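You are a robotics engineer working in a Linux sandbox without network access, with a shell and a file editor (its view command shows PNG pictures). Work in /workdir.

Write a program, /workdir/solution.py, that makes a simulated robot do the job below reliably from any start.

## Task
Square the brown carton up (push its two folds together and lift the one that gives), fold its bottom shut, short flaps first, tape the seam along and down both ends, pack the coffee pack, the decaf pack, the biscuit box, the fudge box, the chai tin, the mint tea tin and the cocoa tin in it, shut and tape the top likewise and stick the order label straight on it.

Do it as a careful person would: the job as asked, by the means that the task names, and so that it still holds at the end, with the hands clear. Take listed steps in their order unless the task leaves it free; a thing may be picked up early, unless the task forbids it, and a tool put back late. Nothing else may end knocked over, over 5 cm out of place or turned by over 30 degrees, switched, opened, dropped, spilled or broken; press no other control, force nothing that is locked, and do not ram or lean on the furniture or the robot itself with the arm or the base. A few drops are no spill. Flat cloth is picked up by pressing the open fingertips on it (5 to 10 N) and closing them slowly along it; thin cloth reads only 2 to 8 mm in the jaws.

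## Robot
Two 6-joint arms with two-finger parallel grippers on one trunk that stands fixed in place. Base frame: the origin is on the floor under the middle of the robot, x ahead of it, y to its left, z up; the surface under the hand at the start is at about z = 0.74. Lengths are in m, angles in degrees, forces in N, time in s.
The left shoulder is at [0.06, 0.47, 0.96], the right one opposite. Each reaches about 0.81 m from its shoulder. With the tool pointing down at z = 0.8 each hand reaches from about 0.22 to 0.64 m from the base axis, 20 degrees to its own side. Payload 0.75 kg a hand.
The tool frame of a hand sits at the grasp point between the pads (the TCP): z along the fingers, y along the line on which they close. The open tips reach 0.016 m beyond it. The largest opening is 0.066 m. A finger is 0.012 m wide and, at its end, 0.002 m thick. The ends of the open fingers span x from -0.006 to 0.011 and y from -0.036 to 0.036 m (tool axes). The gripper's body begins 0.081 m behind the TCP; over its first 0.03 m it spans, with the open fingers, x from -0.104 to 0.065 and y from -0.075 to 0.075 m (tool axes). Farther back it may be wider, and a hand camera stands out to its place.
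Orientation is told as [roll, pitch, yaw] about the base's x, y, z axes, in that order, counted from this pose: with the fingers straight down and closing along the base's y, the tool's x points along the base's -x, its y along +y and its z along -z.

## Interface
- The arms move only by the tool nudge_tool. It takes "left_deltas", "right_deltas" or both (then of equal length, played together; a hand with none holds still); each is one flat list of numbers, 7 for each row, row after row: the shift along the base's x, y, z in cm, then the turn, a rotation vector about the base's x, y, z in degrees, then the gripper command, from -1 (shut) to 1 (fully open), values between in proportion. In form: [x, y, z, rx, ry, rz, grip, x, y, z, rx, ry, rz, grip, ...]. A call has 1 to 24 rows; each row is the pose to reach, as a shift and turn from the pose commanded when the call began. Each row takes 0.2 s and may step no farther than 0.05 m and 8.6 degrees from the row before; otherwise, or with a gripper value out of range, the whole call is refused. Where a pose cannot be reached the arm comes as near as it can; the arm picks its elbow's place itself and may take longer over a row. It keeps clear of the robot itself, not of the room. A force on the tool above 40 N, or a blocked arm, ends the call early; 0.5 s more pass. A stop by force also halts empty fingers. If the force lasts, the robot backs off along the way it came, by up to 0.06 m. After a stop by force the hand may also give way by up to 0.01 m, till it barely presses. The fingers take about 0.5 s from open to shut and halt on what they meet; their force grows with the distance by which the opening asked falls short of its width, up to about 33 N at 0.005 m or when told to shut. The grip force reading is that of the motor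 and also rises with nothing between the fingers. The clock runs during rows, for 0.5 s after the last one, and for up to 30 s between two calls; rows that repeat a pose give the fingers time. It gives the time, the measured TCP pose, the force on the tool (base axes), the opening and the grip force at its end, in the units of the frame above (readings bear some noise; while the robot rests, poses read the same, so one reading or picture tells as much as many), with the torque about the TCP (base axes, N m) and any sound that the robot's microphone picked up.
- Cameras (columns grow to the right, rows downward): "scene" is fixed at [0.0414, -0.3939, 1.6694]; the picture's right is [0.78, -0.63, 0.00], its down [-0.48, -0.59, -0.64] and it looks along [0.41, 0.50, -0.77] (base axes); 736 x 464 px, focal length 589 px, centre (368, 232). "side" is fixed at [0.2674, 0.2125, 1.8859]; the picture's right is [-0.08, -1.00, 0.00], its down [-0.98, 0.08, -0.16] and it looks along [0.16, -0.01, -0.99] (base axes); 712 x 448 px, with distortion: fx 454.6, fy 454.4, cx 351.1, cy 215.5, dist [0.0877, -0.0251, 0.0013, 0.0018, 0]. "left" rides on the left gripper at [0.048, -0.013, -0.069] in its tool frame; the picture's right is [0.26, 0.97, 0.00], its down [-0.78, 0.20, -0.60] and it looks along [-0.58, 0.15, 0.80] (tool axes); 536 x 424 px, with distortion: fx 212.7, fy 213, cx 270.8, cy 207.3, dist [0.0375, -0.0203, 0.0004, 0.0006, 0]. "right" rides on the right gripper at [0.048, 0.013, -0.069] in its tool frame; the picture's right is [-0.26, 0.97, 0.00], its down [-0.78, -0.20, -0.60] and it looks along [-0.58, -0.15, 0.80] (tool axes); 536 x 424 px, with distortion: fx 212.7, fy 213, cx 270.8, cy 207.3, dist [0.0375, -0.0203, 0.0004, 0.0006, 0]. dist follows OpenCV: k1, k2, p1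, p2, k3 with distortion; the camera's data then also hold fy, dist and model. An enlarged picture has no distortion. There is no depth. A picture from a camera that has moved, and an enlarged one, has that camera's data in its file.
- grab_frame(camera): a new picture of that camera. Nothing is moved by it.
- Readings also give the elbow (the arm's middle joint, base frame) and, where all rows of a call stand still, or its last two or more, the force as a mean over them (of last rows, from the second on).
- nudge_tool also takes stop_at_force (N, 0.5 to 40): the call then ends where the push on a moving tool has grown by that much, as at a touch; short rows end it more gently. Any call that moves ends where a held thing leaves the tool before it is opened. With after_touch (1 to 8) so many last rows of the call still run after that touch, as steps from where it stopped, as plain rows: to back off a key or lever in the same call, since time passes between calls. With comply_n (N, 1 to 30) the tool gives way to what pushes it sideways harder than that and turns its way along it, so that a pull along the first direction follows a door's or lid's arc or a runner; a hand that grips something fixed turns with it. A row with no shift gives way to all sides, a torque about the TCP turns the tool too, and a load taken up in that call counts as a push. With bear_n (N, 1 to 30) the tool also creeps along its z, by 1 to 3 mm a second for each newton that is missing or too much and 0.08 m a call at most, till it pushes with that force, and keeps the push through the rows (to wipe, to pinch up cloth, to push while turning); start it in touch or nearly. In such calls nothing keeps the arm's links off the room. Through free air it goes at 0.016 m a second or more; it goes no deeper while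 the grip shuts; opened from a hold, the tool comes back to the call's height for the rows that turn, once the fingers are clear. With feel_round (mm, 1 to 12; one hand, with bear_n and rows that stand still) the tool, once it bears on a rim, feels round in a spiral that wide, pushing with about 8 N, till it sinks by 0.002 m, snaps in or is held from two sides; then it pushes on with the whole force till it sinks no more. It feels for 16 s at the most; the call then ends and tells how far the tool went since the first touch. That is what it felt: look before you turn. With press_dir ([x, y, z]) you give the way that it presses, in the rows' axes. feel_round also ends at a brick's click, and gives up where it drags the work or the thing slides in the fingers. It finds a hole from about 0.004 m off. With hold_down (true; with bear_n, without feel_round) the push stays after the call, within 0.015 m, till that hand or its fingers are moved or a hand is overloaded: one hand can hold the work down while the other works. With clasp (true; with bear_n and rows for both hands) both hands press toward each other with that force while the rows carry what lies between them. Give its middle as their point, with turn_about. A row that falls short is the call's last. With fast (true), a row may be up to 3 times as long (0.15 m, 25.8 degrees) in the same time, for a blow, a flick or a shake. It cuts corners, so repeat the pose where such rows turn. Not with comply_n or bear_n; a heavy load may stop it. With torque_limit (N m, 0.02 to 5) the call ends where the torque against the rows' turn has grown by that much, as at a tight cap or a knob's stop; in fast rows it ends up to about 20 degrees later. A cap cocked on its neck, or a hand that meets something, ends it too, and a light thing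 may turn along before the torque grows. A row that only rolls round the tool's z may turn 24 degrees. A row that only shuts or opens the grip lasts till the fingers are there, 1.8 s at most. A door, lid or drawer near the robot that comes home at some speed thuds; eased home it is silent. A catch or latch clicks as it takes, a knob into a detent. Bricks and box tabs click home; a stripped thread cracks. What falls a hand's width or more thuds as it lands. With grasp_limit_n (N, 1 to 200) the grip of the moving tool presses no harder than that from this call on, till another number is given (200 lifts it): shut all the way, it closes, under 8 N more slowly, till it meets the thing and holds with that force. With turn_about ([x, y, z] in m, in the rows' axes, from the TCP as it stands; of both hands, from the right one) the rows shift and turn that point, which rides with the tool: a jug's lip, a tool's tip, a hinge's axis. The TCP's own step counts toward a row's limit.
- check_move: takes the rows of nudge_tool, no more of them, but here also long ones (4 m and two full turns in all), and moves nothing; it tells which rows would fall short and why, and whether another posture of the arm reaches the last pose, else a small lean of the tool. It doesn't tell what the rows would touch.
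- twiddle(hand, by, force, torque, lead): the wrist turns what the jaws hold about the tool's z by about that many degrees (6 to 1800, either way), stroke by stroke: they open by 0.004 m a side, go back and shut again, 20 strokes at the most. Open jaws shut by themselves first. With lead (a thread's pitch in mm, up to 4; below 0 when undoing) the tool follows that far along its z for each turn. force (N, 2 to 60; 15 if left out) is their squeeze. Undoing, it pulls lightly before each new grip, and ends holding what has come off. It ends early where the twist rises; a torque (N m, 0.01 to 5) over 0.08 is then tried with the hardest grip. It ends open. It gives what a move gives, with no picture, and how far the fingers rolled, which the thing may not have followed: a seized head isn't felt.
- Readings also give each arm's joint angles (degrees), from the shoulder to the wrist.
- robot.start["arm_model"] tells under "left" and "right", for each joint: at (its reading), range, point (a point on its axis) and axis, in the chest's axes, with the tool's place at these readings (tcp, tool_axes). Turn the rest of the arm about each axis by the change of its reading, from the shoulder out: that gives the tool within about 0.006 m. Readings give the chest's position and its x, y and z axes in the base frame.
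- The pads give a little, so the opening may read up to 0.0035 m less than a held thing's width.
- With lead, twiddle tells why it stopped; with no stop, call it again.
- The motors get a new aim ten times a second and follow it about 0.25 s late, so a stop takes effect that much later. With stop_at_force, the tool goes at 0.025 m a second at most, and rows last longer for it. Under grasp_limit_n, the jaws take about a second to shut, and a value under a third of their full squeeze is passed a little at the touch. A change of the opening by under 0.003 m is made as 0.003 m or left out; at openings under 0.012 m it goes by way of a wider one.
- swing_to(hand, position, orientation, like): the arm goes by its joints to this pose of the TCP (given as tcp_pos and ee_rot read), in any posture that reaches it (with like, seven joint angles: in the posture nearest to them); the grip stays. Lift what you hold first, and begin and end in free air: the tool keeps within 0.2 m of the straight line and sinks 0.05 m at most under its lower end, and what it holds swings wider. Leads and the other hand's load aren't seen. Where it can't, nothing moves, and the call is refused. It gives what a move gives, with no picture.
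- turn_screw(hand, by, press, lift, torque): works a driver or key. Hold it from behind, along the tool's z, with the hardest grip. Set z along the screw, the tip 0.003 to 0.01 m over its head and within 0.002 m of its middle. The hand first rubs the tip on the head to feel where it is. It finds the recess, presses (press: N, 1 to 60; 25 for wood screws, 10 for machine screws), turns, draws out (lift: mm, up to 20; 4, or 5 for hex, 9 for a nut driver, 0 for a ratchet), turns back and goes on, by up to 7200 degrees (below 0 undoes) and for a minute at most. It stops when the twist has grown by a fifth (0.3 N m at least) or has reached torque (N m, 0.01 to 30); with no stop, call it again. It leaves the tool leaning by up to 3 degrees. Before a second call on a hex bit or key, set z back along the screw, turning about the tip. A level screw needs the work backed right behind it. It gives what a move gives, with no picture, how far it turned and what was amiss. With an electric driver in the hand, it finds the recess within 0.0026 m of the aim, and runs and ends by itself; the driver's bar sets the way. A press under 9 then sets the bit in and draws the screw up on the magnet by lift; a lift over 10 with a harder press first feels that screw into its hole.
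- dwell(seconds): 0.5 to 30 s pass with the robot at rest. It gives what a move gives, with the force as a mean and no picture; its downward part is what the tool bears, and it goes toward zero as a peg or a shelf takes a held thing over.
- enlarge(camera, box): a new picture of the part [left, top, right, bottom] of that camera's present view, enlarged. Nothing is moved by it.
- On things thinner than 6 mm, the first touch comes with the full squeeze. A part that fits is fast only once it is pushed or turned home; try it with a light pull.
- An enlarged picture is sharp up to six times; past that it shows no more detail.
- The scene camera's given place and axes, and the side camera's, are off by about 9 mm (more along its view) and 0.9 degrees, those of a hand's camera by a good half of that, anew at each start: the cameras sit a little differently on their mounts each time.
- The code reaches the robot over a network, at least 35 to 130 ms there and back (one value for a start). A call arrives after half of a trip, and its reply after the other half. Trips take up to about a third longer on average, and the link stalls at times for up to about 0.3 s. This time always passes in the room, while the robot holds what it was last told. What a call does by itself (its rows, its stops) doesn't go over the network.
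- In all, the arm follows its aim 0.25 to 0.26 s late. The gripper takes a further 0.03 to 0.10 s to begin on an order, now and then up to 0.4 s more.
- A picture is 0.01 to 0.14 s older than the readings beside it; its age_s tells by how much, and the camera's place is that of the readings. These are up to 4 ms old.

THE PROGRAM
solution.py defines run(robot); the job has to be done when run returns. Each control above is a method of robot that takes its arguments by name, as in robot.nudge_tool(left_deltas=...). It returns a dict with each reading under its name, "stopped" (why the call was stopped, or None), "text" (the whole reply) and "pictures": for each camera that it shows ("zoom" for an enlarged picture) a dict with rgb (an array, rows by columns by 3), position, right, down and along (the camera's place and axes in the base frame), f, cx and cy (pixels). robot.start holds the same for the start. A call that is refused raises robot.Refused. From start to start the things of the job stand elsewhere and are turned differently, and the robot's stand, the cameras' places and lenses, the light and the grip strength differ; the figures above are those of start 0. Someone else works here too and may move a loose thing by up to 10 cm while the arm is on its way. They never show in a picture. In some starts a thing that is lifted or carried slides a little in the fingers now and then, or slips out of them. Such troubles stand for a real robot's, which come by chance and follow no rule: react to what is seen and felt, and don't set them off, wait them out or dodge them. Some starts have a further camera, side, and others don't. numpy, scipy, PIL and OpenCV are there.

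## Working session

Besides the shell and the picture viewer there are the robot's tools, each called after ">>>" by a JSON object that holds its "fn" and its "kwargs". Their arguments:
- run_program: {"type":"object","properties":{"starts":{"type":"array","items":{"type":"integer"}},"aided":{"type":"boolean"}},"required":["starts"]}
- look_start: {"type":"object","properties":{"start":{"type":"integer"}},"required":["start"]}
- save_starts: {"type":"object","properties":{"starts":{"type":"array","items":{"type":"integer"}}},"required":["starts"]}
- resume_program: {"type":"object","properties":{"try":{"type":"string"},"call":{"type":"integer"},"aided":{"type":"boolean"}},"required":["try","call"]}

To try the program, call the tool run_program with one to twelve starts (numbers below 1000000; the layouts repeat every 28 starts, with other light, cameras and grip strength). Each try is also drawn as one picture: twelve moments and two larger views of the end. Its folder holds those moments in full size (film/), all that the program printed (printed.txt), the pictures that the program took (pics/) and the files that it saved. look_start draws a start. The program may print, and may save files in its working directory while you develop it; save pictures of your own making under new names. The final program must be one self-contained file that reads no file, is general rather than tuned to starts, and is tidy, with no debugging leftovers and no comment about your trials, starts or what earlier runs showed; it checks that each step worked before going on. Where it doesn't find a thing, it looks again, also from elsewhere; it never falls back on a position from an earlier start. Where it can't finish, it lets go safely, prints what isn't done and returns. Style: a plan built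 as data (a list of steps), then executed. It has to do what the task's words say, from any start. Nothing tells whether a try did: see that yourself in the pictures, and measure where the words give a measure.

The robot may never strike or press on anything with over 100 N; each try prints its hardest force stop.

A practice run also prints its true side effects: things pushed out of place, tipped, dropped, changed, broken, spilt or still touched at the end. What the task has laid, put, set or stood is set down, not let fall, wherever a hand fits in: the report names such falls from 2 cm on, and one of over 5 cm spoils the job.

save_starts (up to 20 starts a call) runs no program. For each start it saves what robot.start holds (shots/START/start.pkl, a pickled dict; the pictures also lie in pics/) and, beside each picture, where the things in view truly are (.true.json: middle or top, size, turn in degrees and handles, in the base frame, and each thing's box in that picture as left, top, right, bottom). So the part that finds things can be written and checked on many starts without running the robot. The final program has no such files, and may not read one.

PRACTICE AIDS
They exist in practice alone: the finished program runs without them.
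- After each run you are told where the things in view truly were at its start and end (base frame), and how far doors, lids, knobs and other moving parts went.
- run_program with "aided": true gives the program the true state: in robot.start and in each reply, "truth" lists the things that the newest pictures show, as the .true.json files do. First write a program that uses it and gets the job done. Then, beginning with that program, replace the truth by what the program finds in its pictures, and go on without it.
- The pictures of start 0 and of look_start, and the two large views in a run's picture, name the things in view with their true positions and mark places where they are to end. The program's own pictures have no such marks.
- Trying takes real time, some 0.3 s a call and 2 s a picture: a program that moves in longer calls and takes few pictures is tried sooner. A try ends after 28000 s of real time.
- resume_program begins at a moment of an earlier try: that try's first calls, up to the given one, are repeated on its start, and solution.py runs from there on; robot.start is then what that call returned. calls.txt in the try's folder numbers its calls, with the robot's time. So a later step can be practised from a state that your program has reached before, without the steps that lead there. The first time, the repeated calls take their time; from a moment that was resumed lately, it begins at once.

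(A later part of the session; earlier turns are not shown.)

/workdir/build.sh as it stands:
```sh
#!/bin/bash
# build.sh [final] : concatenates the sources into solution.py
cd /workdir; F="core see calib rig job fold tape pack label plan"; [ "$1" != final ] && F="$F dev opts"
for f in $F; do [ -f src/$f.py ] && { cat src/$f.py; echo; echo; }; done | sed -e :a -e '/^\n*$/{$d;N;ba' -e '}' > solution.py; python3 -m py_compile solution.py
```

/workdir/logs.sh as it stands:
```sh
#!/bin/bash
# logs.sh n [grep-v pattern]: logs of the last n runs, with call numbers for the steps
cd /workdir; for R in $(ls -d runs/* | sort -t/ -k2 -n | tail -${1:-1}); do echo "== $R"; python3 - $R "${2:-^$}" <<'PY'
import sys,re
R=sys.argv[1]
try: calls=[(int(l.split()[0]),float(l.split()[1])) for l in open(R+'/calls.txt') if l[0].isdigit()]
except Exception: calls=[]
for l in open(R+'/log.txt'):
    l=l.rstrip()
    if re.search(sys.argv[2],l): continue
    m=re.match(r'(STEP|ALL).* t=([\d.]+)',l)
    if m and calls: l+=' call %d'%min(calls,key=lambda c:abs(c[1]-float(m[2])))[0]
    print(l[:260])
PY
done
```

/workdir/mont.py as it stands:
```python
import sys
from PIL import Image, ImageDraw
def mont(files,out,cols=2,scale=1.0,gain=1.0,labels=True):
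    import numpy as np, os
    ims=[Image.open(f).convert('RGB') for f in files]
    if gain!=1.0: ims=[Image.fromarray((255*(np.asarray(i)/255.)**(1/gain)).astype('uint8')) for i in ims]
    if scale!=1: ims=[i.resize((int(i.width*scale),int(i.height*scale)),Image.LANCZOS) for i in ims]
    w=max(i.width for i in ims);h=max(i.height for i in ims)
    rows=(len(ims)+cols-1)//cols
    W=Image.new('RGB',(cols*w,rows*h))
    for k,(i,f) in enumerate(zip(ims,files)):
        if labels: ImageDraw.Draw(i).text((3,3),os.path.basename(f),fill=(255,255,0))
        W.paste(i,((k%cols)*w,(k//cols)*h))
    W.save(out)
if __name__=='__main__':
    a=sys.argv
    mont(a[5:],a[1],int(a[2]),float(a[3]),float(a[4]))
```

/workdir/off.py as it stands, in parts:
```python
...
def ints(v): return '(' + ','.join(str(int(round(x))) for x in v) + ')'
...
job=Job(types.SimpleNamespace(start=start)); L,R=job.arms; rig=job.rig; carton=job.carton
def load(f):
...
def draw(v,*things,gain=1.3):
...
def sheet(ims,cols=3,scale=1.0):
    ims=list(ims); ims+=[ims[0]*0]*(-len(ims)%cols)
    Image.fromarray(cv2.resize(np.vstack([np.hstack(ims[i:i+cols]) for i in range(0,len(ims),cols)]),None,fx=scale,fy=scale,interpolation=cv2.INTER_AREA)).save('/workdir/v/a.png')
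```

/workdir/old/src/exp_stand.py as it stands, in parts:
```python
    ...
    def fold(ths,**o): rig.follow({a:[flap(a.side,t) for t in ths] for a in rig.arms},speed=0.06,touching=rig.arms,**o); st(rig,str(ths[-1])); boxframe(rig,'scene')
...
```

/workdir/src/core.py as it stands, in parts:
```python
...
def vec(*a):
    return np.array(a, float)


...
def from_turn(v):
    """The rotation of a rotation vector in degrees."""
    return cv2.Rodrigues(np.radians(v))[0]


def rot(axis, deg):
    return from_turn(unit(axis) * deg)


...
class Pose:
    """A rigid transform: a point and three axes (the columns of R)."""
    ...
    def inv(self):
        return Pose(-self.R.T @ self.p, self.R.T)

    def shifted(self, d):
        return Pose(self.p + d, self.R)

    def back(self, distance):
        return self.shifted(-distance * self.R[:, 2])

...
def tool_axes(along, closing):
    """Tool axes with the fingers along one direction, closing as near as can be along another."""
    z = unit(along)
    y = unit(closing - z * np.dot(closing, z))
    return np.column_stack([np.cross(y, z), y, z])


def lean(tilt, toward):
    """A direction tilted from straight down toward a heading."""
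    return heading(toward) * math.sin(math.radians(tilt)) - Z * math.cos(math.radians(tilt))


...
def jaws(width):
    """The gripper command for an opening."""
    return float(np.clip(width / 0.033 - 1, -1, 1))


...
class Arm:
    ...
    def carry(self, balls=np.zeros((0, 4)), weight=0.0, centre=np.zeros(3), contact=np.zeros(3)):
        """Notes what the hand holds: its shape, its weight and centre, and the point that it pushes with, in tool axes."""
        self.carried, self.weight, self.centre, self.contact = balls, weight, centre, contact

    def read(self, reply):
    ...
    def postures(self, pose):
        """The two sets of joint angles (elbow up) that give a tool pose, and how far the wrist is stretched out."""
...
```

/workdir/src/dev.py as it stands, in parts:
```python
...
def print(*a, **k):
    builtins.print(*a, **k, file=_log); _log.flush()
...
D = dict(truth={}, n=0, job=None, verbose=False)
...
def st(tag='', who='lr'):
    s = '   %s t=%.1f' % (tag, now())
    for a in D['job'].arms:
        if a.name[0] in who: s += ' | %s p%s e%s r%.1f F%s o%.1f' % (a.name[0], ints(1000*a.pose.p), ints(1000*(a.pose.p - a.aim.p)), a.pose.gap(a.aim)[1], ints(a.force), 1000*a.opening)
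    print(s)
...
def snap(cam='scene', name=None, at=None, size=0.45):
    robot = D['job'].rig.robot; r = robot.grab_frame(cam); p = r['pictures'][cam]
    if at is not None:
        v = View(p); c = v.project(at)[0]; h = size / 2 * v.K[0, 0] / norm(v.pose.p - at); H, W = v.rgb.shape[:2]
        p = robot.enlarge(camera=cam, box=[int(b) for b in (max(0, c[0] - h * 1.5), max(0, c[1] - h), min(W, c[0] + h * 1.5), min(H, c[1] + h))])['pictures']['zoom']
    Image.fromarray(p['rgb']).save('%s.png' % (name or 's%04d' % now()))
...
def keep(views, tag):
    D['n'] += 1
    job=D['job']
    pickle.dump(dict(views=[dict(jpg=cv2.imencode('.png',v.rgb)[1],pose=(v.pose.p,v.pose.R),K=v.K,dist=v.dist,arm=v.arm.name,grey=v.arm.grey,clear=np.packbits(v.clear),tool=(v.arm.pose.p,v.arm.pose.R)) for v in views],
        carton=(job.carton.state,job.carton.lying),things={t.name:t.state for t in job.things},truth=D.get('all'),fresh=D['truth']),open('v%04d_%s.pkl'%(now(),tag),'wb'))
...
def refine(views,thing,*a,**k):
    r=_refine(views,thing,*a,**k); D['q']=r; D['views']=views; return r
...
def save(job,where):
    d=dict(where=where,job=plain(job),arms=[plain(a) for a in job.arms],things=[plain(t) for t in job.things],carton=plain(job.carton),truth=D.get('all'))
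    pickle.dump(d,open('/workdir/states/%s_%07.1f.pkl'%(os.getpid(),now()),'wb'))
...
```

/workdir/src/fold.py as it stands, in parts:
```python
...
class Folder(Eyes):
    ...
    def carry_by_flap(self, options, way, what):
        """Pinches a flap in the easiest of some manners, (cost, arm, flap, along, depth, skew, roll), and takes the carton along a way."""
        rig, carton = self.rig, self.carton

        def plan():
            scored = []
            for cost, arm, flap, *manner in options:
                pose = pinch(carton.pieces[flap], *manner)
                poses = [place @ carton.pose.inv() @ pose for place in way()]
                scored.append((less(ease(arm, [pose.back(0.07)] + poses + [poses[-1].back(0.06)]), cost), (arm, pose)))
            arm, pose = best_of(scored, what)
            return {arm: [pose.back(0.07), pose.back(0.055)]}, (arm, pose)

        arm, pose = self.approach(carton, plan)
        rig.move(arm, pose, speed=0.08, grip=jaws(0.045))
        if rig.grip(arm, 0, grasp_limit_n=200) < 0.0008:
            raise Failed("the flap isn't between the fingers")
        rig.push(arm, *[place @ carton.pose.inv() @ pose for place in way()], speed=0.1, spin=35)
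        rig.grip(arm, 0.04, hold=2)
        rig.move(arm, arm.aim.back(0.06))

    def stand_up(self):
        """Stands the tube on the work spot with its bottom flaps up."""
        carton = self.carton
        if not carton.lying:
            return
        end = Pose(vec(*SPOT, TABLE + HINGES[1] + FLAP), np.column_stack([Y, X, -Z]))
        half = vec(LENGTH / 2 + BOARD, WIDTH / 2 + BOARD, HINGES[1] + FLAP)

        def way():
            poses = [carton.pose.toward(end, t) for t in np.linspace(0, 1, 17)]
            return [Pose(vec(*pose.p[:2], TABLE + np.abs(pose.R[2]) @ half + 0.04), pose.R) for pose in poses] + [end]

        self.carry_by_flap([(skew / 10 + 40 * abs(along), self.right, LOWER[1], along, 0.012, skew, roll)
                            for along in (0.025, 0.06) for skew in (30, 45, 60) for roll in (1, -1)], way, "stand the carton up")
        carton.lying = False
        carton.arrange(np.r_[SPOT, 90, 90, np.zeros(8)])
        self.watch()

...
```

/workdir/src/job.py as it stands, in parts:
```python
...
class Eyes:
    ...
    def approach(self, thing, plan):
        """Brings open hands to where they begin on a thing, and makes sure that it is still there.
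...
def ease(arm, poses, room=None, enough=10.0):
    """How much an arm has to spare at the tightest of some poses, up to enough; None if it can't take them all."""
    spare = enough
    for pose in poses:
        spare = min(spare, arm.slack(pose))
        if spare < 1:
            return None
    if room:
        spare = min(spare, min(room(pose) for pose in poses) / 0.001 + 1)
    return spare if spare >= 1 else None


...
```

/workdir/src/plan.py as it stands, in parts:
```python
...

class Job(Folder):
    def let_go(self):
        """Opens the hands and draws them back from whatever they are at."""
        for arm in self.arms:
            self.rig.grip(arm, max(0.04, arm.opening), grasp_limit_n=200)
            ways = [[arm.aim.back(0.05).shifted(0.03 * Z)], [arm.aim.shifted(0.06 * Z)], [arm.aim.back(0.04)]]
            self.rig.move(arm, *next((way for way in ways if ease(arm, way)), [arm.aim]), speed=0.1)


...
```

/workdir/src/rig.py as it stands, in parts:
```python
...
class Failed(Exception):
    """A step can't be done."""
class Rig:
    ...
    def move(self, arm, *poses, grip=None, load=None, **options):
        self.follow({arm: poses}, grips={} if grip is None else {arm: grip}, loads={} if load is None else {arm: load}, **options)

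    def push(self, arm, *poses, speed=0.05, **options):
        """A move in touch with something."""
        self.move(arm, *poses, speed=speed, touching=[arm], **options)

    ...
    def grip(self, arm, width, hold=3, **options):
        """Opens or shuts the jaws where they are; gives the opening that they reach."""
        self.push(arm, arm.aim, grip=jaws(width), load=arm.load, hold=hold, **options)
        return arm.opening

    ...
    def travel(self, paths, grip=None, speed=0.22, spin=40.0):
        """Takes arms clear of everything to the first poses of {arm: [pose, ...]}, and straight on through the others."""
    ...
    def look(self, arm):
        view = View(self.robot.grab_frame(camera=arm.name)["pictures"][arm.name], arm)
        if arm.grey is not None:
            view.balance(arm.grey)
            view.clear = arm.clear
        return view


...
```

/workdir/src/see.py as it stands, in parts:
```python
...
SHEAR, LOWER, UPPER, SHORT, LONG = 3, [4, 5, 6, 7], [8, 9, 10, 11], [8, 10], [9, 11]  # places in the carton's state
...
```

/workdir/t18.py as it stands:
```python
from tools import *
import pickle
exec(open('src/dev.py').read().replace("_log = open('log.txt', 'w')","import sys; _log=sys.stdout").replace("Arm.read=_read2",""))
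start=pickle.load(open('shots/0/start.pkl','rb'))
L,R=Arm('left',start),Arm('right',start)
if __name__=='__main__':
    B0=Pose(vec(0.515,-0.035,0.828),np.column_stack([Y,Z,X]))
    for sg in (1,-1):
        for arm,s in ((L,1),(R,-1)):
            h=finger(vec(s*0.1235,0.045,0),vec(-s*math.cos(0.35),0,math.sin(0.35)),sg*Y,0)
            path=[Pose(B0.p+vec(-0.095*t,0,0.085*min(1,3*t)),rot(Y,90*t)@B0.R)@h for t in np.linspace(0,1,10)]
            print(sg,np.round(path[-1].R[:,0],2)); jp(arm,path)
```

```bash
cd /workdir; python3 - <<'EOF'
s=open('src/fold.py').read()
s=s.replace("ease(arm, [pose.back(0.07)] + poses","ease(arm, [hover(pose, 0.06)] + poses")
s=s.replace("return {arm: [pose.back(0.07), pose.back(0.055)]}, (arm, pose)","return {arm: [hover(pose, 0.06), hover(pose, 0.04)]}, (arm, pose)")
s=s.replace('''        rig, carton = self.rig, self.carton

        def plan():
            scored = []''','''        rig, carton = self.rig, self.carton
        hover = lambda pose, distance: pose.back(distance).shifted(0.02 * Z)

        def plan():
            scored = []''')
s=s.replace('''self.right, LOWER[1], along, 0.012, skew, roll)
                            for along in (0.025, 0.06) for skew in (30, 45, 60) for roll in (1, -1)]''','''arm, LOWER[1], -arm.side * along, 0.012, -arm.side * skew, roll) for arm in self.arms
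                            for along in (0.025, 0.06) for skew in (30, 45, 60, 75) for roll in (1, -1)]''').replace("skew / 10 + 40 * abs(along)","skew / 10 + 40 * along")
open('src/fold.py','w').write(s)
s=open('src/job.py').read()
s=s.replace('''    if room:
''','''    if np.abs(np.diff([arm.postures(pose)[0][0] for pose in poses], axis=0)).max(initial=0) > 140:
        return None
    if room:
''')
open('src/job.py','w').write(s)
EOF
ls runs/10[0-9]*/pics/*right*.png | tail -30 | tr '\n' ' '; ls runs/10[1-9]*/*.png | tr '\n' ' ' | cut -c1-1500; cat t28.py
```

```text
runs/100_start4/pics/598_right.png runs/100_start4/pics/600_right.png runs/100_start4/pics/638_right.png runs/101_start4/pics/649_right.png runs/104_start4/pics/601_right.png runs/105_start4/pics/598_right.png runs/105_start4/pics/600_right.png runs/106_start4/pics/598_right.png runs/106_start4/pics/600_right.png runs/106_start4/pics/605_right.png runs/106_start4/pics/607_right.png runs/107_start4/pics/649_right.png runs/107_start4/pics/651_right.png runs/109_start4/pics/598_right.png runs/109_start4/pics/600_right.png runs/101_start4/a0.png runs/101_start4/a1.png runs/101_start4/a9.png runs/101_start4/film.png runs/102_start4/a0.png runs/102_start4/a1.png runs/102_start4/a2.png runs/102_start4/a3.png runs/102_start4/a4.png runs/102_start4/a5.png runs/102_start4/a6.png runs/102_start4/a7.png runs/102_start4/a8.png runs/102_start4/film.png runs/103_start4/a0.png runs/103_start4/a9.png runs/103_start4/film.png runs/104_start4/a0.png runs/104_start4/a4.png runs/104_start4/a5.png runs/104_start4/a9.png runs/104_start4/film.png runs/105_start4/a0.png runs/105_start4/a1.png runs/105_start4/film.png runs/106_start4/a0.png runs/106_start4/a1.png runs/106_start4/film.png runs/107_start4/a0.png runs/107_start4/a1.png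 runs/107_start4/a2.png runs/107_start4/b.png runs/107_start4/film.png runs/108_start4/a0.png runs/108_start4/a1.png runs/108_start4/a2.png runs/108_start4/a3.png runs/108_start4/a4.png runs/108_start4/a5.png runs/108_start4/a6.png runs/108_start4/a7.png runs/108_start4/a8.png runs/108_start4/film.png runs/109_start4/a0.png runs/109_start4/a1.png runs/109_start4/a2.png runs/109_start4/a9.png runs/109_start4/film.png 
from t18 import *
import glob
exec(open('src/exp_steps.py').read())
g=gun_grip()
for run in ('081','100','102','105','106','107','108','109'):
  for f in sorted(glob.glob('runs/%s_start4/a?.pkl'%run))[:4]:
    d=pickle.load(open(f,'rb')); t=[x for x in d['truth'] or [] if 'gun' in x['name']]
    if not t: continue
    t=t[0]; p,Rm,q,o=d['arms']['right']; P=Pose(p,Rm)@g.inv()
    if norm(P.p-t['centre'])>0.05: continue
    T=rot(Z,-21.5)
    print(f[5:8],f[-6:-4],'d',ints(1000*T.T@(t['centre']-P.p)),'yaw',t['yaw'],'model %.1f'%math.degrees(math.atan2(P.R[1,0],P.R[0,0])),'tilt',t['tilt'],'model %.1f'%math.degrees(math.acos(P.R[2,2])),'pitch %.0f'%math.degrees(math.asin(-P.R[2,0])),'foot %.0f'%(1000*(t['foot_top_z'][0]-(P@ROLLER)[2]+0.012)),'o%.1f'%(1000*o),ints(q))
print(t)
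```

```bash
cd /workdir; cat > src/tape.py <<'EOF'
# ---------------------------------------------------------------- the job: taping

GUN_HANDLE, GUN_ROLLER, GUN_CENTRE, GUN_WEIGHT = vec(-0.052, -0.017, 0.029), vec(0.1415, -0.0505, 0.029), vec(0.025, -0.005, 0.029), 5.5
GUN_GRIP = Pose(GUN_HANDLE, tool_axes(lean(45, 0), -Y))
GUN_BALLS = np.array([[x, -0.017, 0.029, 0.02] for x in (-0.14, -0.11, -0.08)]
                     + [[0.036, 0.0085, 0.029, 0.06], [0.095, -0.025, 0.029, 0.035], [0.138, -0.044, 0.029, 0.032]])


class HeldGun(Thing):
    """The gun in a hand; its state is how far it has slid and turned in the fingers."""

    def __init__(self, gun, arm):
        super().__init__(gun.name, gun.parts, gun.blocks)
        self.arm = arm
        self.arrange(np.zeros(6))

    def arrange(self, state):
        self.state = np.array(state, float)
        self.in_hand = GUN_GRIP.inv() @ Pose(GUN_HANDLE + state[:3], from_turn(state[3:])) @ Pose(-GUN_HANDLE)
        self.pose = self.arm.pose @ self.in_hand

    def weigh_in(self):
        self.arm.carry(np.column_stack([self.in_hand @ GUN_BALLS[:, :3], GUN_BALLS[:, 3]]), GUN_WEIGHT,
                       self.in_hand @ GUN_CENTRE, self.in_hand @ GUN_ROLLER)

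    def hand_for(self, top, x, z, pitch):
        """The tool pose that has the gun upright over the seam, nose down by a pitch, with its roller at x, z."""
        return top @ Pose((x, 0, z), rot(Y, pitch) @ rot(X, 90)) @ Pose(-GUN_ROLLER) @ self.in_hand.inv()


class Taper(Folder):
    """Works the tape gun."""

    def take_gun(self):
        rig, right, gun = self.rig, self.right, self.gun
        self.approach(gun, lambda: ({right: [(gun.pose @ GUN_GRIP).shifted(0.07 * Z)]}, None))
        rig.move(right, (gun.pose @ GUN_GRIP).shifted(0.03 * Z), grip=jaws(0.052), speed=0.1)
        rig.move(right, gun.pose @ GUN_GRIP, speed=0.08)
        if not 0.017 < rig.grip(right, 0, hold=4, grasp_limit_n=200) < 0.027:
            raise Failed("the gun's handle isn't between the fingers")
        self.held, gun.on_table = HeldGun(gun, right), False
        self.held.weigh_in()
        rig.push(right, right.aim.shifted(0.08 * Z), speed=0.1)
EOF
sed -i 's/class Job(Folder)/class Job(Taper)/' src/plan.py
cat > src/opts.py <<'EOF'
STOP=None; MOST_FAILS=0; D["verbose"]=1
def gun_line(job):
    t=D['truth'].get('red tape gun'); h=job.held; h.arrange(h.state); P=h.pose@Pose((0,0,0.029))
    return 'gun state %s %s '%(ints(1000*h.state[:3]),np.round(h.state[3:],1))+(t and 'err %s yaw %.1f tilt %.1f'%(ints(1000*(P.p-t['centre'])),math.degrees(math.atan2(P.R[1,0],P.R[0,0]))-t['yaw'],math.degrees(math.acos(P.R[2,2]))-t['tilt']) or '')
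def experiment(job):
    rig,L,R=job.rig,job.left,job.right; job.take_gun(); T=job.carton.top; h=job.held
    def see(tag):
        v=rig.look(R); keep([v],tag); h.arrange(np.zeros(6)); print(tag,gun_line(job)); q=refine([v],h,(0.005,0.001,0.005,2,8,3)); print('    q%.2f'%q,gun_line(job)); st()
    see('lift')
    rig.travel({R:[h.hand_for(T.shifted(-0.2*T.R[:,1]),0.12,0.03,45)]},speed=0.15,spin=30); see('side'); save(job,(5,0))
    rig.travel({R:[h.hand_for(T,0.152,0.04,76)]},speed=0.15,spin=30); see('above')
    rig.move(R,h.hand_for(T,0.152,-0.05,76),speed=0.1); see('behind'); snap('scene','a0',T@vec(0.1,0,0.03),0.35)
EOF
./build.sh
```

```text
(no output)
```

>>> {"fn": "resume_program", "kwargs": {"try": "113_start0", "call": 91, "aided": true}}

```text
start 0: the program ran to its end; ended at 200 s after 13 calls; force stops 1, the hardest at 40 N; side effects: tp carton back bottom is still touched; tp carton front bottom is still touched; tp gun is still touched; picture: runs/114_start0/film.png
truly, at the start (base frame, m): brown carton middle [0.45, 0.115, 0.742], turned -90.0 degrees; coffee pack middle [0.34, 0.4, 0.757], turned 113.0 degrees; brown carton inside top [0.405, 0.115, 0.828], turned -90.0 degrees; decaf pack middle [0.501, 0.296, 0.757], turned -92.0 degrees; biscuit box middle [0.618, 0.315, 0.755], turned -50.0 degrees; fudge box middle [0.638, 0.139, 0.754], turned 56.0 degrees; chai tin middle [0.518, 0.513, 0.758], turned -165.0 degrees; mint tea tin middle [0.341, 0.506, 0.758], turned -32.0 degrees; cocoa tin middle [0.457, 0.405, 0.758], turned -176.0 degrees; order label middle [0.695, -0.27, 0.815], turned -90.0 degrees; brown carton back bottom flap middle [0.356, -0.055, 0.752], turned to 0.0 degrees (shut 90.0, open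 0.0); brown carton front bottom flap middle [0.356, 0.115, 0.742], turned to 0.0 degrees (shut 90.0, open 0.0); brown carton left bottom flap middle [0.36, 0.15, 0.749], turned to 0.0 degrees (shut 90.0, open 0.0); brown carton back wall middle [0.45, -0.055, 0.752], turned to 178.0 degrees (shut 90.0, open 0.0); brown carton left wall middle [0.45, 0.15, 0.749], turned to 2.0 degrees (shut 90.0, open 0.0); brown carton right wall middle [0.45, -0.09, 0.745], turned to 2.0 degrees (shut 90.0, open 0.0)
truly, at the end (base frame, m): brown carton middle [0.429, 0.029, 0.876], turned 162.0 degrees; coffee pack middle [0.34, 0.4, 0.757], turned 113.0 degrees; brown carton inside top [0.403, -0.053, 0.921], turned 162.0 degrees; decaf pack middle [0.505, 0.316, 0.757], turned -92.0 degrees; biscuit box middle [0.618, 0.315, 0.755], turned -50.0 degrees; fudge box middle [0.638, 0.139, 0.754], turned 56.0 degrees; chai tin middle [0.518, 0.513, 0.758], turned -165.0 degrees; mint tea tin middle [0.341, 0.506, 0.758], turned -32.0 degrees; cocoa tin middle [0.457, 0.405, 0.758], turned -176.0 degrees; order label middle [0.695, -0.27, 0.815], turned -90.0 degrees; brown carton right bottom flap middle [0.324, -0.03, 0.922], turned to 92.1 degrees (shut 90.0, open 0.0); brown carton front bottom flap middle [0.416, -0.012, 0.927], turned to 89.6 degrees (shut 90.0, open 0.0); red tape gun middle [0.566, -0.098, 1.025], turned -40.0 degrees; brown carton back bottom flap middle [0.383, -0.093, 0.927], turned to 89.7 degrees (shut 90.0, open 0.0); brown carton right wall middle [0.283, -0.015, 0.876], turned to 87.7 degrees (shut 90.0, open 0.0); brown carton back wall middle [0.37, -0.134, 0.876], turned to 92.3 degrees (shut 90.0, open 0.0)
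truly, parts that move: brown carton back bottom flap turns from 90 (shut) to 0 (open) degrees: 0 at the start, -0.5 to 90.3 on the way, 89.7 at the end; brown carton front bottom flap turns from 90 (shut) to 0 (open) degrees: 0 at the start, 0 to 90.4 on the way, 89.6 at the end; brown carton left bottom flap turns from 90 (shut) to 0 (open) degrees: 0 at the start, 0 to 154.6 on the way, 93.5 at the end; brown carton back wall turns from 90 (shut) to 0 (open) degrees: 178 at the start, 45 to 178 on the way, 92.3 at the end; brown carton left wall turns from 90 (shut) to 0 (open) degrees: 2 at the start, 2 to 135 on the way, 87.7 at the end; brown carton right wall turns from 90 (shut) to 0 (open) degrees: 2 at the start, 2 to 135 on the way, 87.7 at the end; brown carton back top flap turns from 90 (shut) to 0 (open) degrees: 0 at the start, 0 to 1.7 on the way, 1.7 at the end; brown carton front top flap turns from 90 (shut) to 0 (open) degrees: 0 at the start, 0 to 1.3 on the way, 0.9 at the end
```

```bash
cd /workdir; ./logs.sh 1; cat > u2.py <<'EOF'
from off import *
run=sorted(glob.glob('runs/*'))[-1]; ims=[]
for f in sorted(glob.glob(run+'/v*.pkl'))[1:]:
    V,d=load(f); R.pose=V[0].hand; h=HeldGun(job.gun,R); q=refine(V,h,(0.005,0.001,0.005,2,8,3)); ims.append(draw(V[0],h))
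sheet(ims,2,1.2)
EOF
python3 u2.py
```

```text
== runs/114_start0
resume (np.float64(0.0), (5, 0))
   confirm True q0.73 tape(-6,0,0)
lift gun state (0,0,0) [0. 0. 0.] err (-6,-2,6) yaw -0.3 tilt -8.4
    q0.44 gun state (1,1,2) [0.7 9.3 1.3] err (-6,0,0) yaw 1.0 tilt -0.2
    t=189.8 | l p(340,-17,943) e(0,3,2) r0.5 F(2,-2,12) o65.5 | r p(413,-350,847) e(3,2,-2) r0.6 F(-1,1,-10) o21.8
side gun state (0,0,0) [0. 0. 0.] err (-7,-7,0) yaw -12.8 tilt -6.2
    q0.47 gun state (1,-2,4) [0.4 9.1 0.9] err (-6,-3,-1) yaw 0.5 tilt 0.7
    t=195.3 | l p(340,-17,943) e(0,3,2) r0.5 F(2,-1,14) o65.5 | r p(339,-241,1118) e(5,1,-1) r2.2 F(2,1,-8) o21.8
above gun state (0,0,0) [0. 0. 0.] err (-5,-6,17) yaw -27.7 tilt -6.6
    q0.25 gun state (3,0,-2) [ 1.2  4.5 -1.4] err (-3,-1,13) yaw -13.8 tilt -2.0
    t=198.3 | l p(340,-17,943) e(0,3,2) r0.5 F(2,-1,13) o65.5 | r p(532,-92,1160) e(6,3,-4) r0.4 F(-8,-5,-8) o21.8
  >> t=199.7 stopped in row 3 (right hand): the force on the tool passed its limit at 40 N (the readings are from after the stop); the commanded pose is now the measured one
Traceback (most recent call last):
  File "solution.py", line 1581, in run
    if 'experiment' in globals(): return experiment(job)
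                                         ~~~~~~~~~~^^^^^
  File "solution.py", line 1601, in experiment
    rig.move(R,h.hand_for(T,0.152,-0.05,76),speed=0.1); see('behind'); snap('scene','a0',T@vec(0.1,0,0.03),0.35)
    ~~~~~~~~^^^^^^^^^^^^^^^^^^^^^^^^^^^^^^^^^^^^^^^^^^
  File "solution.py", line 816, in move
    self.follow({arm: poses}, grips={} if grip is None else {arm: grip}, loads={} if load is None else {arm: load}, **options)
    ~~~~~~~~~~~^^^^^^^^^^^^^^^^^^^^^^^^^^^^^^^^^^^^^^^^^^^^^^^^^^^^^^^^^^^^^^^^^^^^^^^^^^^^^^^^^^^^^^^^^^^^^^^^^^^^^^^^^^^^^^^
  File "solution.py", line 813, in follow
    self.play(rows, **options)
    ~~~~~~~~~^^^^^^^^^^^^^^^^^
  File "solution.py", line 789, in play
    self.take(self.robot.nudge_tool(**args))
    ~~~~~~~~~^^^^^^^^^^^^^^^^^^^^^^^^^^^^^^^
  File "solution.py", line 1538, in _take2
    _take(self, reply)
    ~~~~~^^^^^^^^^^^^^
  File "solution.py", line 763, in take
    raise Failed(stopped)
<run_path>.Failed: stopped in row 3 (right hand): the force on the tool passed its limit at 40 N (the readings are from after the stop); the commanded pose is now the measured one
```

View /workdir/v/a.png

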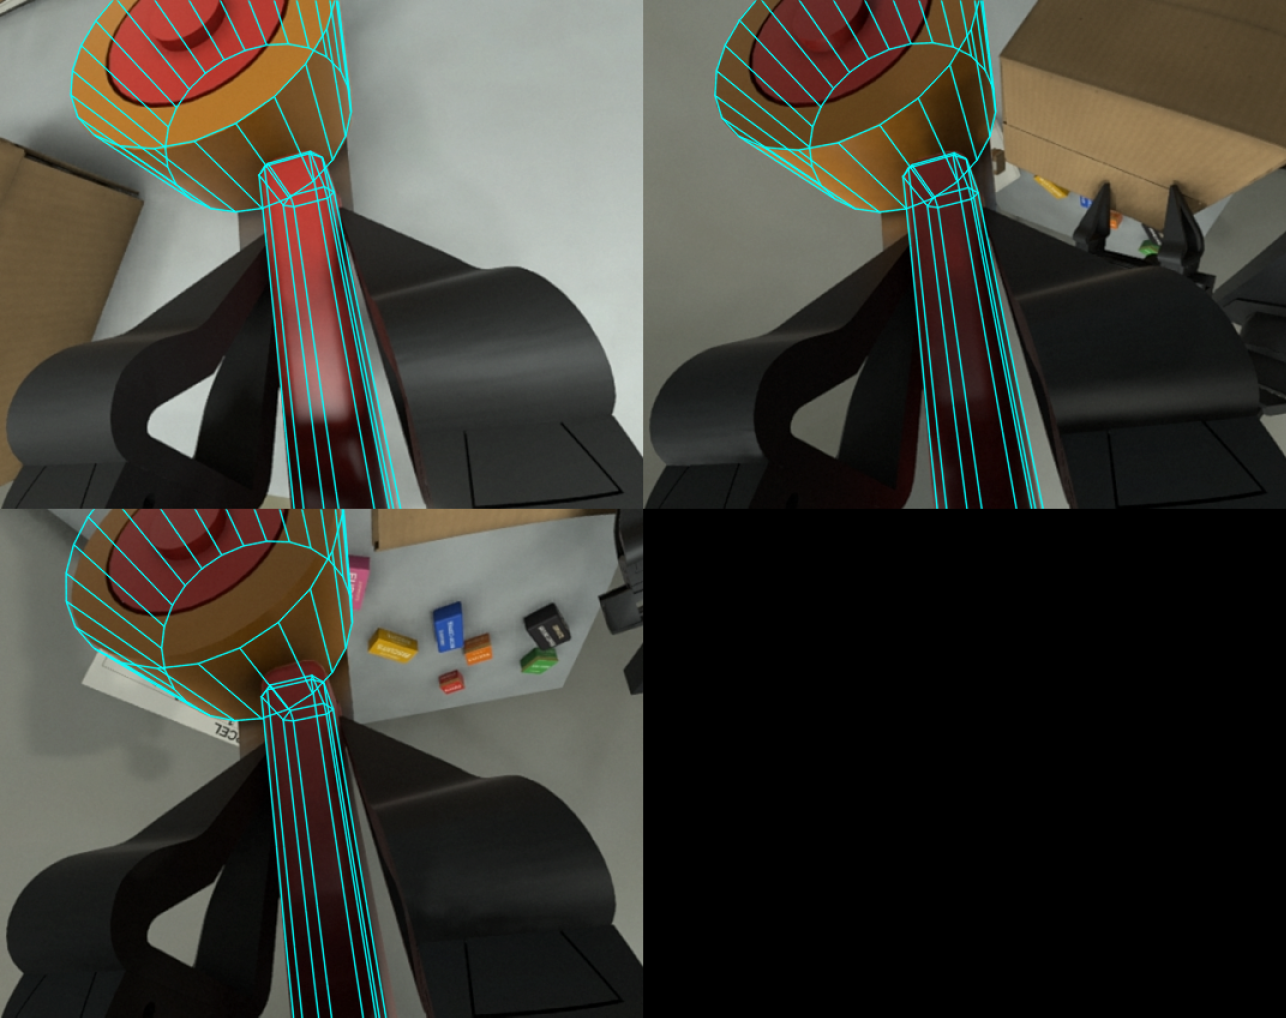

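```bash
cd /workdir; ls; wc -l src/*.py; cat build.sh; cat logs.sh; cat show.sh
```

```text
__pycache__
build.sh
cal
calib1.py
logs.sh
mont.py
off.py
old
pics
runs
shots
show.sh
solution.py
src
start0
states
t1.py
t10.py
t11.py
t12.py
t13.py
t14.py
t15.py
t16.py
t17.py
t18.py
t19.py
t2.py
t20.py
t21.py
t22.py
t23.py
t24.py
t25.py
t26.py
t27.py
t28.py
t3.py
t4.py
t5.py
t6.py
t7.py
t8.py
t9.py
tools.py
truecal.pkl
u1.py
u2.py
v
   83 src/calib.py
  235 src/core.py
  149 src/dev.py
  241 src/fold.py
  183 src/job.py
   12 src/opts.py
   42 src/plan.py
  187 src/rig.py
  408 src/see.py
   43 src/tape.py
 1583 total
#!/bin/bash
# build.sh [final] : concatenates the sources into solution.py
cd /workdir; F="core see calib rig job fold tape pack label plan"; [ "$1" != final ] && F="$F dev opts"
for f in $F; do [ -f src/$f.py ] && { cat src/$f.py; echo; echo; }; done | sed -e :a -e '/^\n*$/{$d;N;ba' -e '}' > solution.py; python3 -m py_compile solution.py
#!/bin/bash
# logs.sh n [grep-v pattern]: logs of the last n runs, with call numbers for the steps
cd /workdir; for R in $(ls -d runs/* | sort -t/ -k2 -n | tail -${1:-1}); do echo "== $R"; python3 - $R "${2:-^$}" <<'PY'
import sys,re
R=sys.argv[1]
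try: calls=[(int(l.split()[0]),float(l.split()[1])) for l in open(R+'/calls.txt') if l[0].isdigit()]
except Exception: calls=[]
for l in open(R+'/log.txt'):
    l=l.rstrip()
    if re.search(sys.argv[2],l): continue
    m=re.match(r'(STEP|ALL).* t=([\d.]+)',l)
    if m and calls: l+=' call %d'%min(calls,key=lambda c:abs(c[1]-float(m[2])))[0]
    print(l[:260])
PY
done
#!/bin/bash
# show.sh globs cols scale lines : log of the last run and a montage
set -f
cd /workdir; set +f; R=$(ls -d runs/* | sort -t/ -k2 -n | tail -1); echo $R
[ "${4:-60}" != 0 ] && cat $R/log.txt | cut -c1-330 | tail -${4:-60}
set -f; G=($1); set +f; F=""; for g in "${G[@]}"; do F="$F $(ls $R/$g.png 2>/dev/null)"; done
[ -n "$1" ] && python3 mont.py v/a.png ${2:-3} ${3:-0.7} 1.3 $F
echo "last call: $(tail -1 $R/calls.txt | cut -c1-60)"
```

```bash
cd /workdir; cat src/core.py
```

```text
import math
import numpy as np
import cv2
from scipy.spatial.transform import Rotation
from scipy.spatial import ConvexHull

# ---------------------------------------------------------------- geometry

X, Y, Z = np.eye(3)
DOWN = np.diag([-1.0, 1.0, -1.0])


def vec(*a):
    return np.array(a, float)


def unit(v):
    v = np.asarray(v, float)
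    return v / np.linalg.norm(v)


def norm(v):
    return float(np.linalg.norm(v))


def from_turn(v):
    """The rotation of a rotation vector in degrees."""
    return cv2.Rodrigues(np.radians(v))[0]


def rot(axis, deg):
    return from_turn(unit(axis) * deg)


def turn_of(R):
    """The rotation vector of a rotation, in degrees."""
    return np.degrees(Rotation.from_matrix(R).as_rotvec())


def heading(deg):
    return vec(math.cos(math.radians(deg)), math.sin(math.radians(deg)), 0.0)


def wrap(deg, period=360.0):
    return (deg + period / 2) % period - period / 2


class Pose:
    """A rigid transform: a point and three axes (the columns of R)."""

    def __init__(self, p=(0, 0, 0), R=None):
        self.p = np.array(p, float)
        self.R = np.eye(3) if R is None else np.array(R, float)

    def __matmul__(self, other):
        if isinstance(other, Pose):
            return Pose(self.p + self.R @ other.p, self.R @ other.R)
        return np.asarray(other, float) @ self.R.T + self.p

    def inv(self):
        return Pose(-self.R.T @ self.p, self.R.T)

    def shifted(self, d):
        return Pose(self.p + d, self.R)

    def back(self, distance):
        return self.shifted(-distance * self.R[:, 2])

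    def turned(self, axis, deg, about=None):
        about = self.p if about is None else about
        Q = rot(axis, deg)
        return Pose(about + Q @ (self.p - about), Q @ self.R)

    def toward(self, other, t):
        return Pose(self.p + t * (other.p - self.p), from_turn(t * turn_of(other.R @ self.R.T)) @ self.R)

    def gap(self, other):
        return norm(other.p - self.p), norm(turn_of(other.R @ self.R.T))


def tool_axes(along, closing):
    """Tool axes with the fingers along one direction, closing as near as can be along another."""
    z = unit(along)
    y = unit(closing - z * np.dot(closing, z))
    return np.column_stack([np.cross(y, z), y, z])


def lean(tilt, toward):
    """A direction tilted from straight down toward a heading."""
    return heading(toward) * math.sin(math.radians(tilt)) - Z * math.cos(math.radians(tilt))


def fingertip(point, axes, off=0.0):
    """The tool pose that has a fingertip, so far off the middle along the closing line, at a point."""
    return Pose(point - axes @ vec(0.0025, off, 0.016), axes)


def jaws(width):
    """The gripper command for an opening."""
    return float(np.clip(width / 0.033 - 1, -1, 1))


# ---------------------------------------------------------------- arms

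UPPER_ARM, UPPER_BEND, FOREARM, HAND = 0.3059, 11.31, 0.300, 0.200
JOINT_DRAG = vec(0.13, 0.62, 0.40, 0.28, 0.18, 0.22)  # degrees by which friction holds each joint back
JOINT_STIFFNESS = vec(1.25, 5.5, 4.8, 1.0, 2.1, 0.8)  # N m for each degree
# the corners of the hand's rail, its two cameras and its motor, in tool axes
HAND_HULL = np.array([[x, y, z] for x in (-0.02, 0.02) for y in (-0.075, -0.04, 0.04, 0.075) for z in (-0.081, -0.111)]
                     + [[0.065, y, z] for y in (-0.025, 0.025) for z in (-0.06, -0.095)]
                     + [[x, y, z] for x in (-0.104, -0.065) for y in (-0.025, 0.025) for z in (-0.095, -0.145)]
                     + [[x, y, z] for x in (-0.035, 0.035) for y in (-0.035, 0.035) for z in (-0.14, -0.19, -0.235)])
# balls (x, y, z, radius) that cover one finger, counted from its pad, and the rest of the hand, in tool axes
FINGER_BALLS = np.array([[0.0025, 0.001, 0.011, 0.006], [0.002, 0.006, -0.012, 0.010], [0, 0.011, -0.036, 0.014], [0, 0.015, -0.06, 0.019]])
HAND_BALLS = np.array([[0, y, -0.098, 0.026] for y in (-0.055, -0.02, 0.02, 0.055)]
                      + [[0.045, 0, -0.078, 0.028], [-0.082, 0, -0.12, 0.035], [-0.045, 0, -0.11, 0.02],
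                         [0, 0, -0.14, 0.042], [0, 0, -0.19, 0.045], [0, 0, -0.22, 0.048]])
BEAM_FRONT, BEAM_TOP = 0.16, 0.85  # the beam that carries the arms
JOINT_RANGE = np.array([[-175, 175], [-104, 70], [2, 178], [-175, 175], [-105, 126], [-175, 175]], float)


class Arm:
    """One arm: its kinematics, its last reading and the pose that it is told to hold."""

    def __init__(self, name, start):
        self.name = name
        self.side = 1.0 if name == "left" else -1.0
        self.shoulder = np.array(start["arm_model"][name]["point"][1]) + start["chest position"]
        self.offsets, self.lens = np.zeros(6), Pose()
        self.grey = self.clear = self.tips = None
        self.read(start)
        self.aim, self.sent = self.pose, self.told
        self.sag, self.sense, self.load = np.zeros(6), np.zeros(6), np.zeros(3)
        self.grip = 1.0 if self.opening > 0.06 else -1.0
        self.carry()

    def carry(self, balls=np.zeros((0, 4)), weight=0.0, centre=np.zeros(3), contact=np.zeros(3)):
        """Notes what the hand holds: its shape, its weight and centre, and the point that it pushes with, in tool axes."""
        self.carried, self.weight, self.centre, self.contact = balls, weight, centre, contact

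    def read(self, reply):
        get = lambda key: reply[self.name + "_" + key]
        self.told = Pose(get("tcp_pos"), Rotation.from_euler("xyz", get("ee_rot"), degrees=True).as_matrix() @ DOWN)
        self.joints = np.delete(np.array(get("joint angles"), float), 2)
        self.pose = self.correction(self.joints) @ self.told
        self.force = np.array(get("force"), float)
        self.torque = np.array(get("ft_torque"), float)
        self.opening = get("opening")

    def correction(self, q):
        """What the joints' offsets do to the tool's pose in this posture."""
        return self.chain(q + self.offsets)[2] @ self.chain(q)[2].inv()

    def posture(self, pose, near):
        """The joint readings, nearest to the given ones, at which the tool truly has this pose."""
        q = min(self.postures(pose)[0], key=lambda q: np.abs(wrap(q - near)).sum())
        return q - self.offsets

    def give(self, q, force):
        """By how much the joints give way when the tool pushes with a force and bears what it carries."""
        if not (force.any() or self.weight):
            return np.zeros(6)
        work = lambda tool: (tool @ self.contact) @ force + (tool @ self.centre)[2] * self.weight
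        at = work(self.chain(q)[2])
        return vec(*[work(self.chain(q + step)[2]) - at for step in np.degrees(1e-4) * np.eye(6)]) / 1e-4 / JOINT_STIFFNESS

    def order(self, pose, force, before):
        """The pose to command, so that the tool truly gets to this one and pushes there with a force, and its posture."""
        q = self.posture(pose, before)
        self.sense = np.clip(self.sense + wrap(q - before) / 0.1, -1, 1)
        lead = self.chain(q + JOINT_DRAG * self.sense + self.give(q, force))[2] @ self.chain(q + self.offsets)[2].inv()
        order = lead @ pose
        return Pose(order.p + self.sag[:3], from_turn(self.sag[3:]) @ order.R), q

    def learn_sag(self):
        """Takes what a free move fell short by as the arm's sag."""
        miss = np.r_[self.aim.p - self.pose.p, turn_of(self.aim.R @ self.pose.R.T)]
        most = vec(0.012, 0.012, 0.03, 6, 6, 6)
        self.sag = np.clip(self.sag + 0.8 * miss, -most, most)

    def felt(self):
        """The force on the point of contact, from the joints' torques less their friction and the weight carried."""
        q = self.joints + self.offsets
        tool = self.chain(q)[2]
        moved = [self.chain(q + step)[2] for step in np.degrees(1e-4) * np.eye(6)]
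        rates = lambda point: np.array([other @ point - tool @ point for other in moved]) / 1e-4
        spins = np.radians([turn_of(other.R @ tool.R.T) for other in moved]) / 1e-4
        friction = JOINT_DRAG * JOINT_STIFFNESS
        torques = rates(np.zeros(3)) @ self.force + spins @ self.torque + rates(self.centre)[:, 2] * self.weight + friction * self.sense
        trust = 1 / (friction * (1 - 0.7 * np.abs(self.sense)))
        return np.linalg.lstsq(np.vstack([rates(self.contact) * trust[:, None], np.eye(3) / 10]), np.r_[torques * trust, 0, 0, 0], rcond=None)[0]

    def slack(self, pose):
        """How many degrees (or thrice as many millimetres) the arm has to spare at this pose; below 0 it can't take it."""
        (q, _), span = self.postures(pose)
        hull = pose @ HAND_HULL
        beam = np.maximum(hull[:, 0] - BEAM_FRONT, hull[:, 2] - BEAM_TOP).min()
        return min((q - JOINT_RANGE[:, 0]).min(), (JOINT_RANGE[:, 1] - q).min(), q[4] - 8,
                   (UPPER_ARM + FOREARM - 0.008 - span) / 0.003, beam / 0.003)

    def chain(self, q):
        """The elbow, the wrist and the tool pose at these joint angles."""
        base = rot(Z, -self.side * q[0])
        elbow = self.shoulder + base @ rot(Y, q[1] + UPPER_BEND) @ Z * UPPER_ARM
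        fore = base @ rot(Y, q[1] + q[2])
        wrist = elbow + fore @ Z * FOREARM
        R = fore @ rot(Z, -self.side * q[3]) @ rot(Y, q[4]) @ rot(Z, -self.side * q[5])
        return elbow, wrist, Pose(wrist + R @ Z * HAND, R)

    def balls(self, q, opening):
        """Balls that cover the arm at these joint angles, and what it carries."""
        elbow, wrist, tool = self.chain(q)
        finger = FINGER_BALLS + vec(0, opening / 2, 0, 0)
        hand = np.vstack([finger, finger * vec(1, -1, 1, 1), HAND_BALLS, self.carried])
        share = np.linspace(0.2, 1, 5)[:, None]
        links = np.vstack([self.shoulder + share * (elbow - self.shoulder), wrist + share * (elbow - wrist)])
        return np.vstack([tool @ hand[:, :3], links]), np.r_[hand[:, 3], np.full(len(links), 0.045)]

    def postures(self, pose):
        """The two sets of joint angles (elbow up) that give a tool pose, and how far the wrist is stretched out."""
        w = pose.p - pose.R[:, 2] * HAND - self.shoulder
        span = norm(w)
        d = min(max(span, 0.05), UPPER_ARM + FOREARM - 1e-6)
        yaw = math.degrees(math.atan2(w[1], w[0]))
        lean = math.degrees(math.atan2(math.hypot(w[0], w[1]), w[2]))
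        inner = math.degrees(math.acos((UPPER_ARM ** 2 + d * d - FOREARM ** 2) / (2 * UPPER_ARM * d)))
        bend = math.degrees(math.acos((d * d - UPPER_ARM ** 2 - FOREARM ** 2) / (2 * UPPER_ARM * FOREARM)))
        q1, q2 = lean - inner - UPPER_BEND, bend + UPPER_BEND
        M = (rot(Z, yaw) @ rot(Y, q1 + q2)).T @ pose.R
        b = math.degrees(math.acos(min(1.0, max(-1.0, M[2, 2]))))
        a = math.degrees(math.atan2(M[1, 2], M[0, 2]))
        c = math.degrees(math.atan2(M[2, 1], -M[2, 0]))
        s = -self.side
        return [vec(s * yaw, q1, q2, wrap(s * a), b, wrap(s * c)),
                vec(s * yaw, q1, q2, wrap(s * a + 180), -b, wrap(s * c + 180))], span
```

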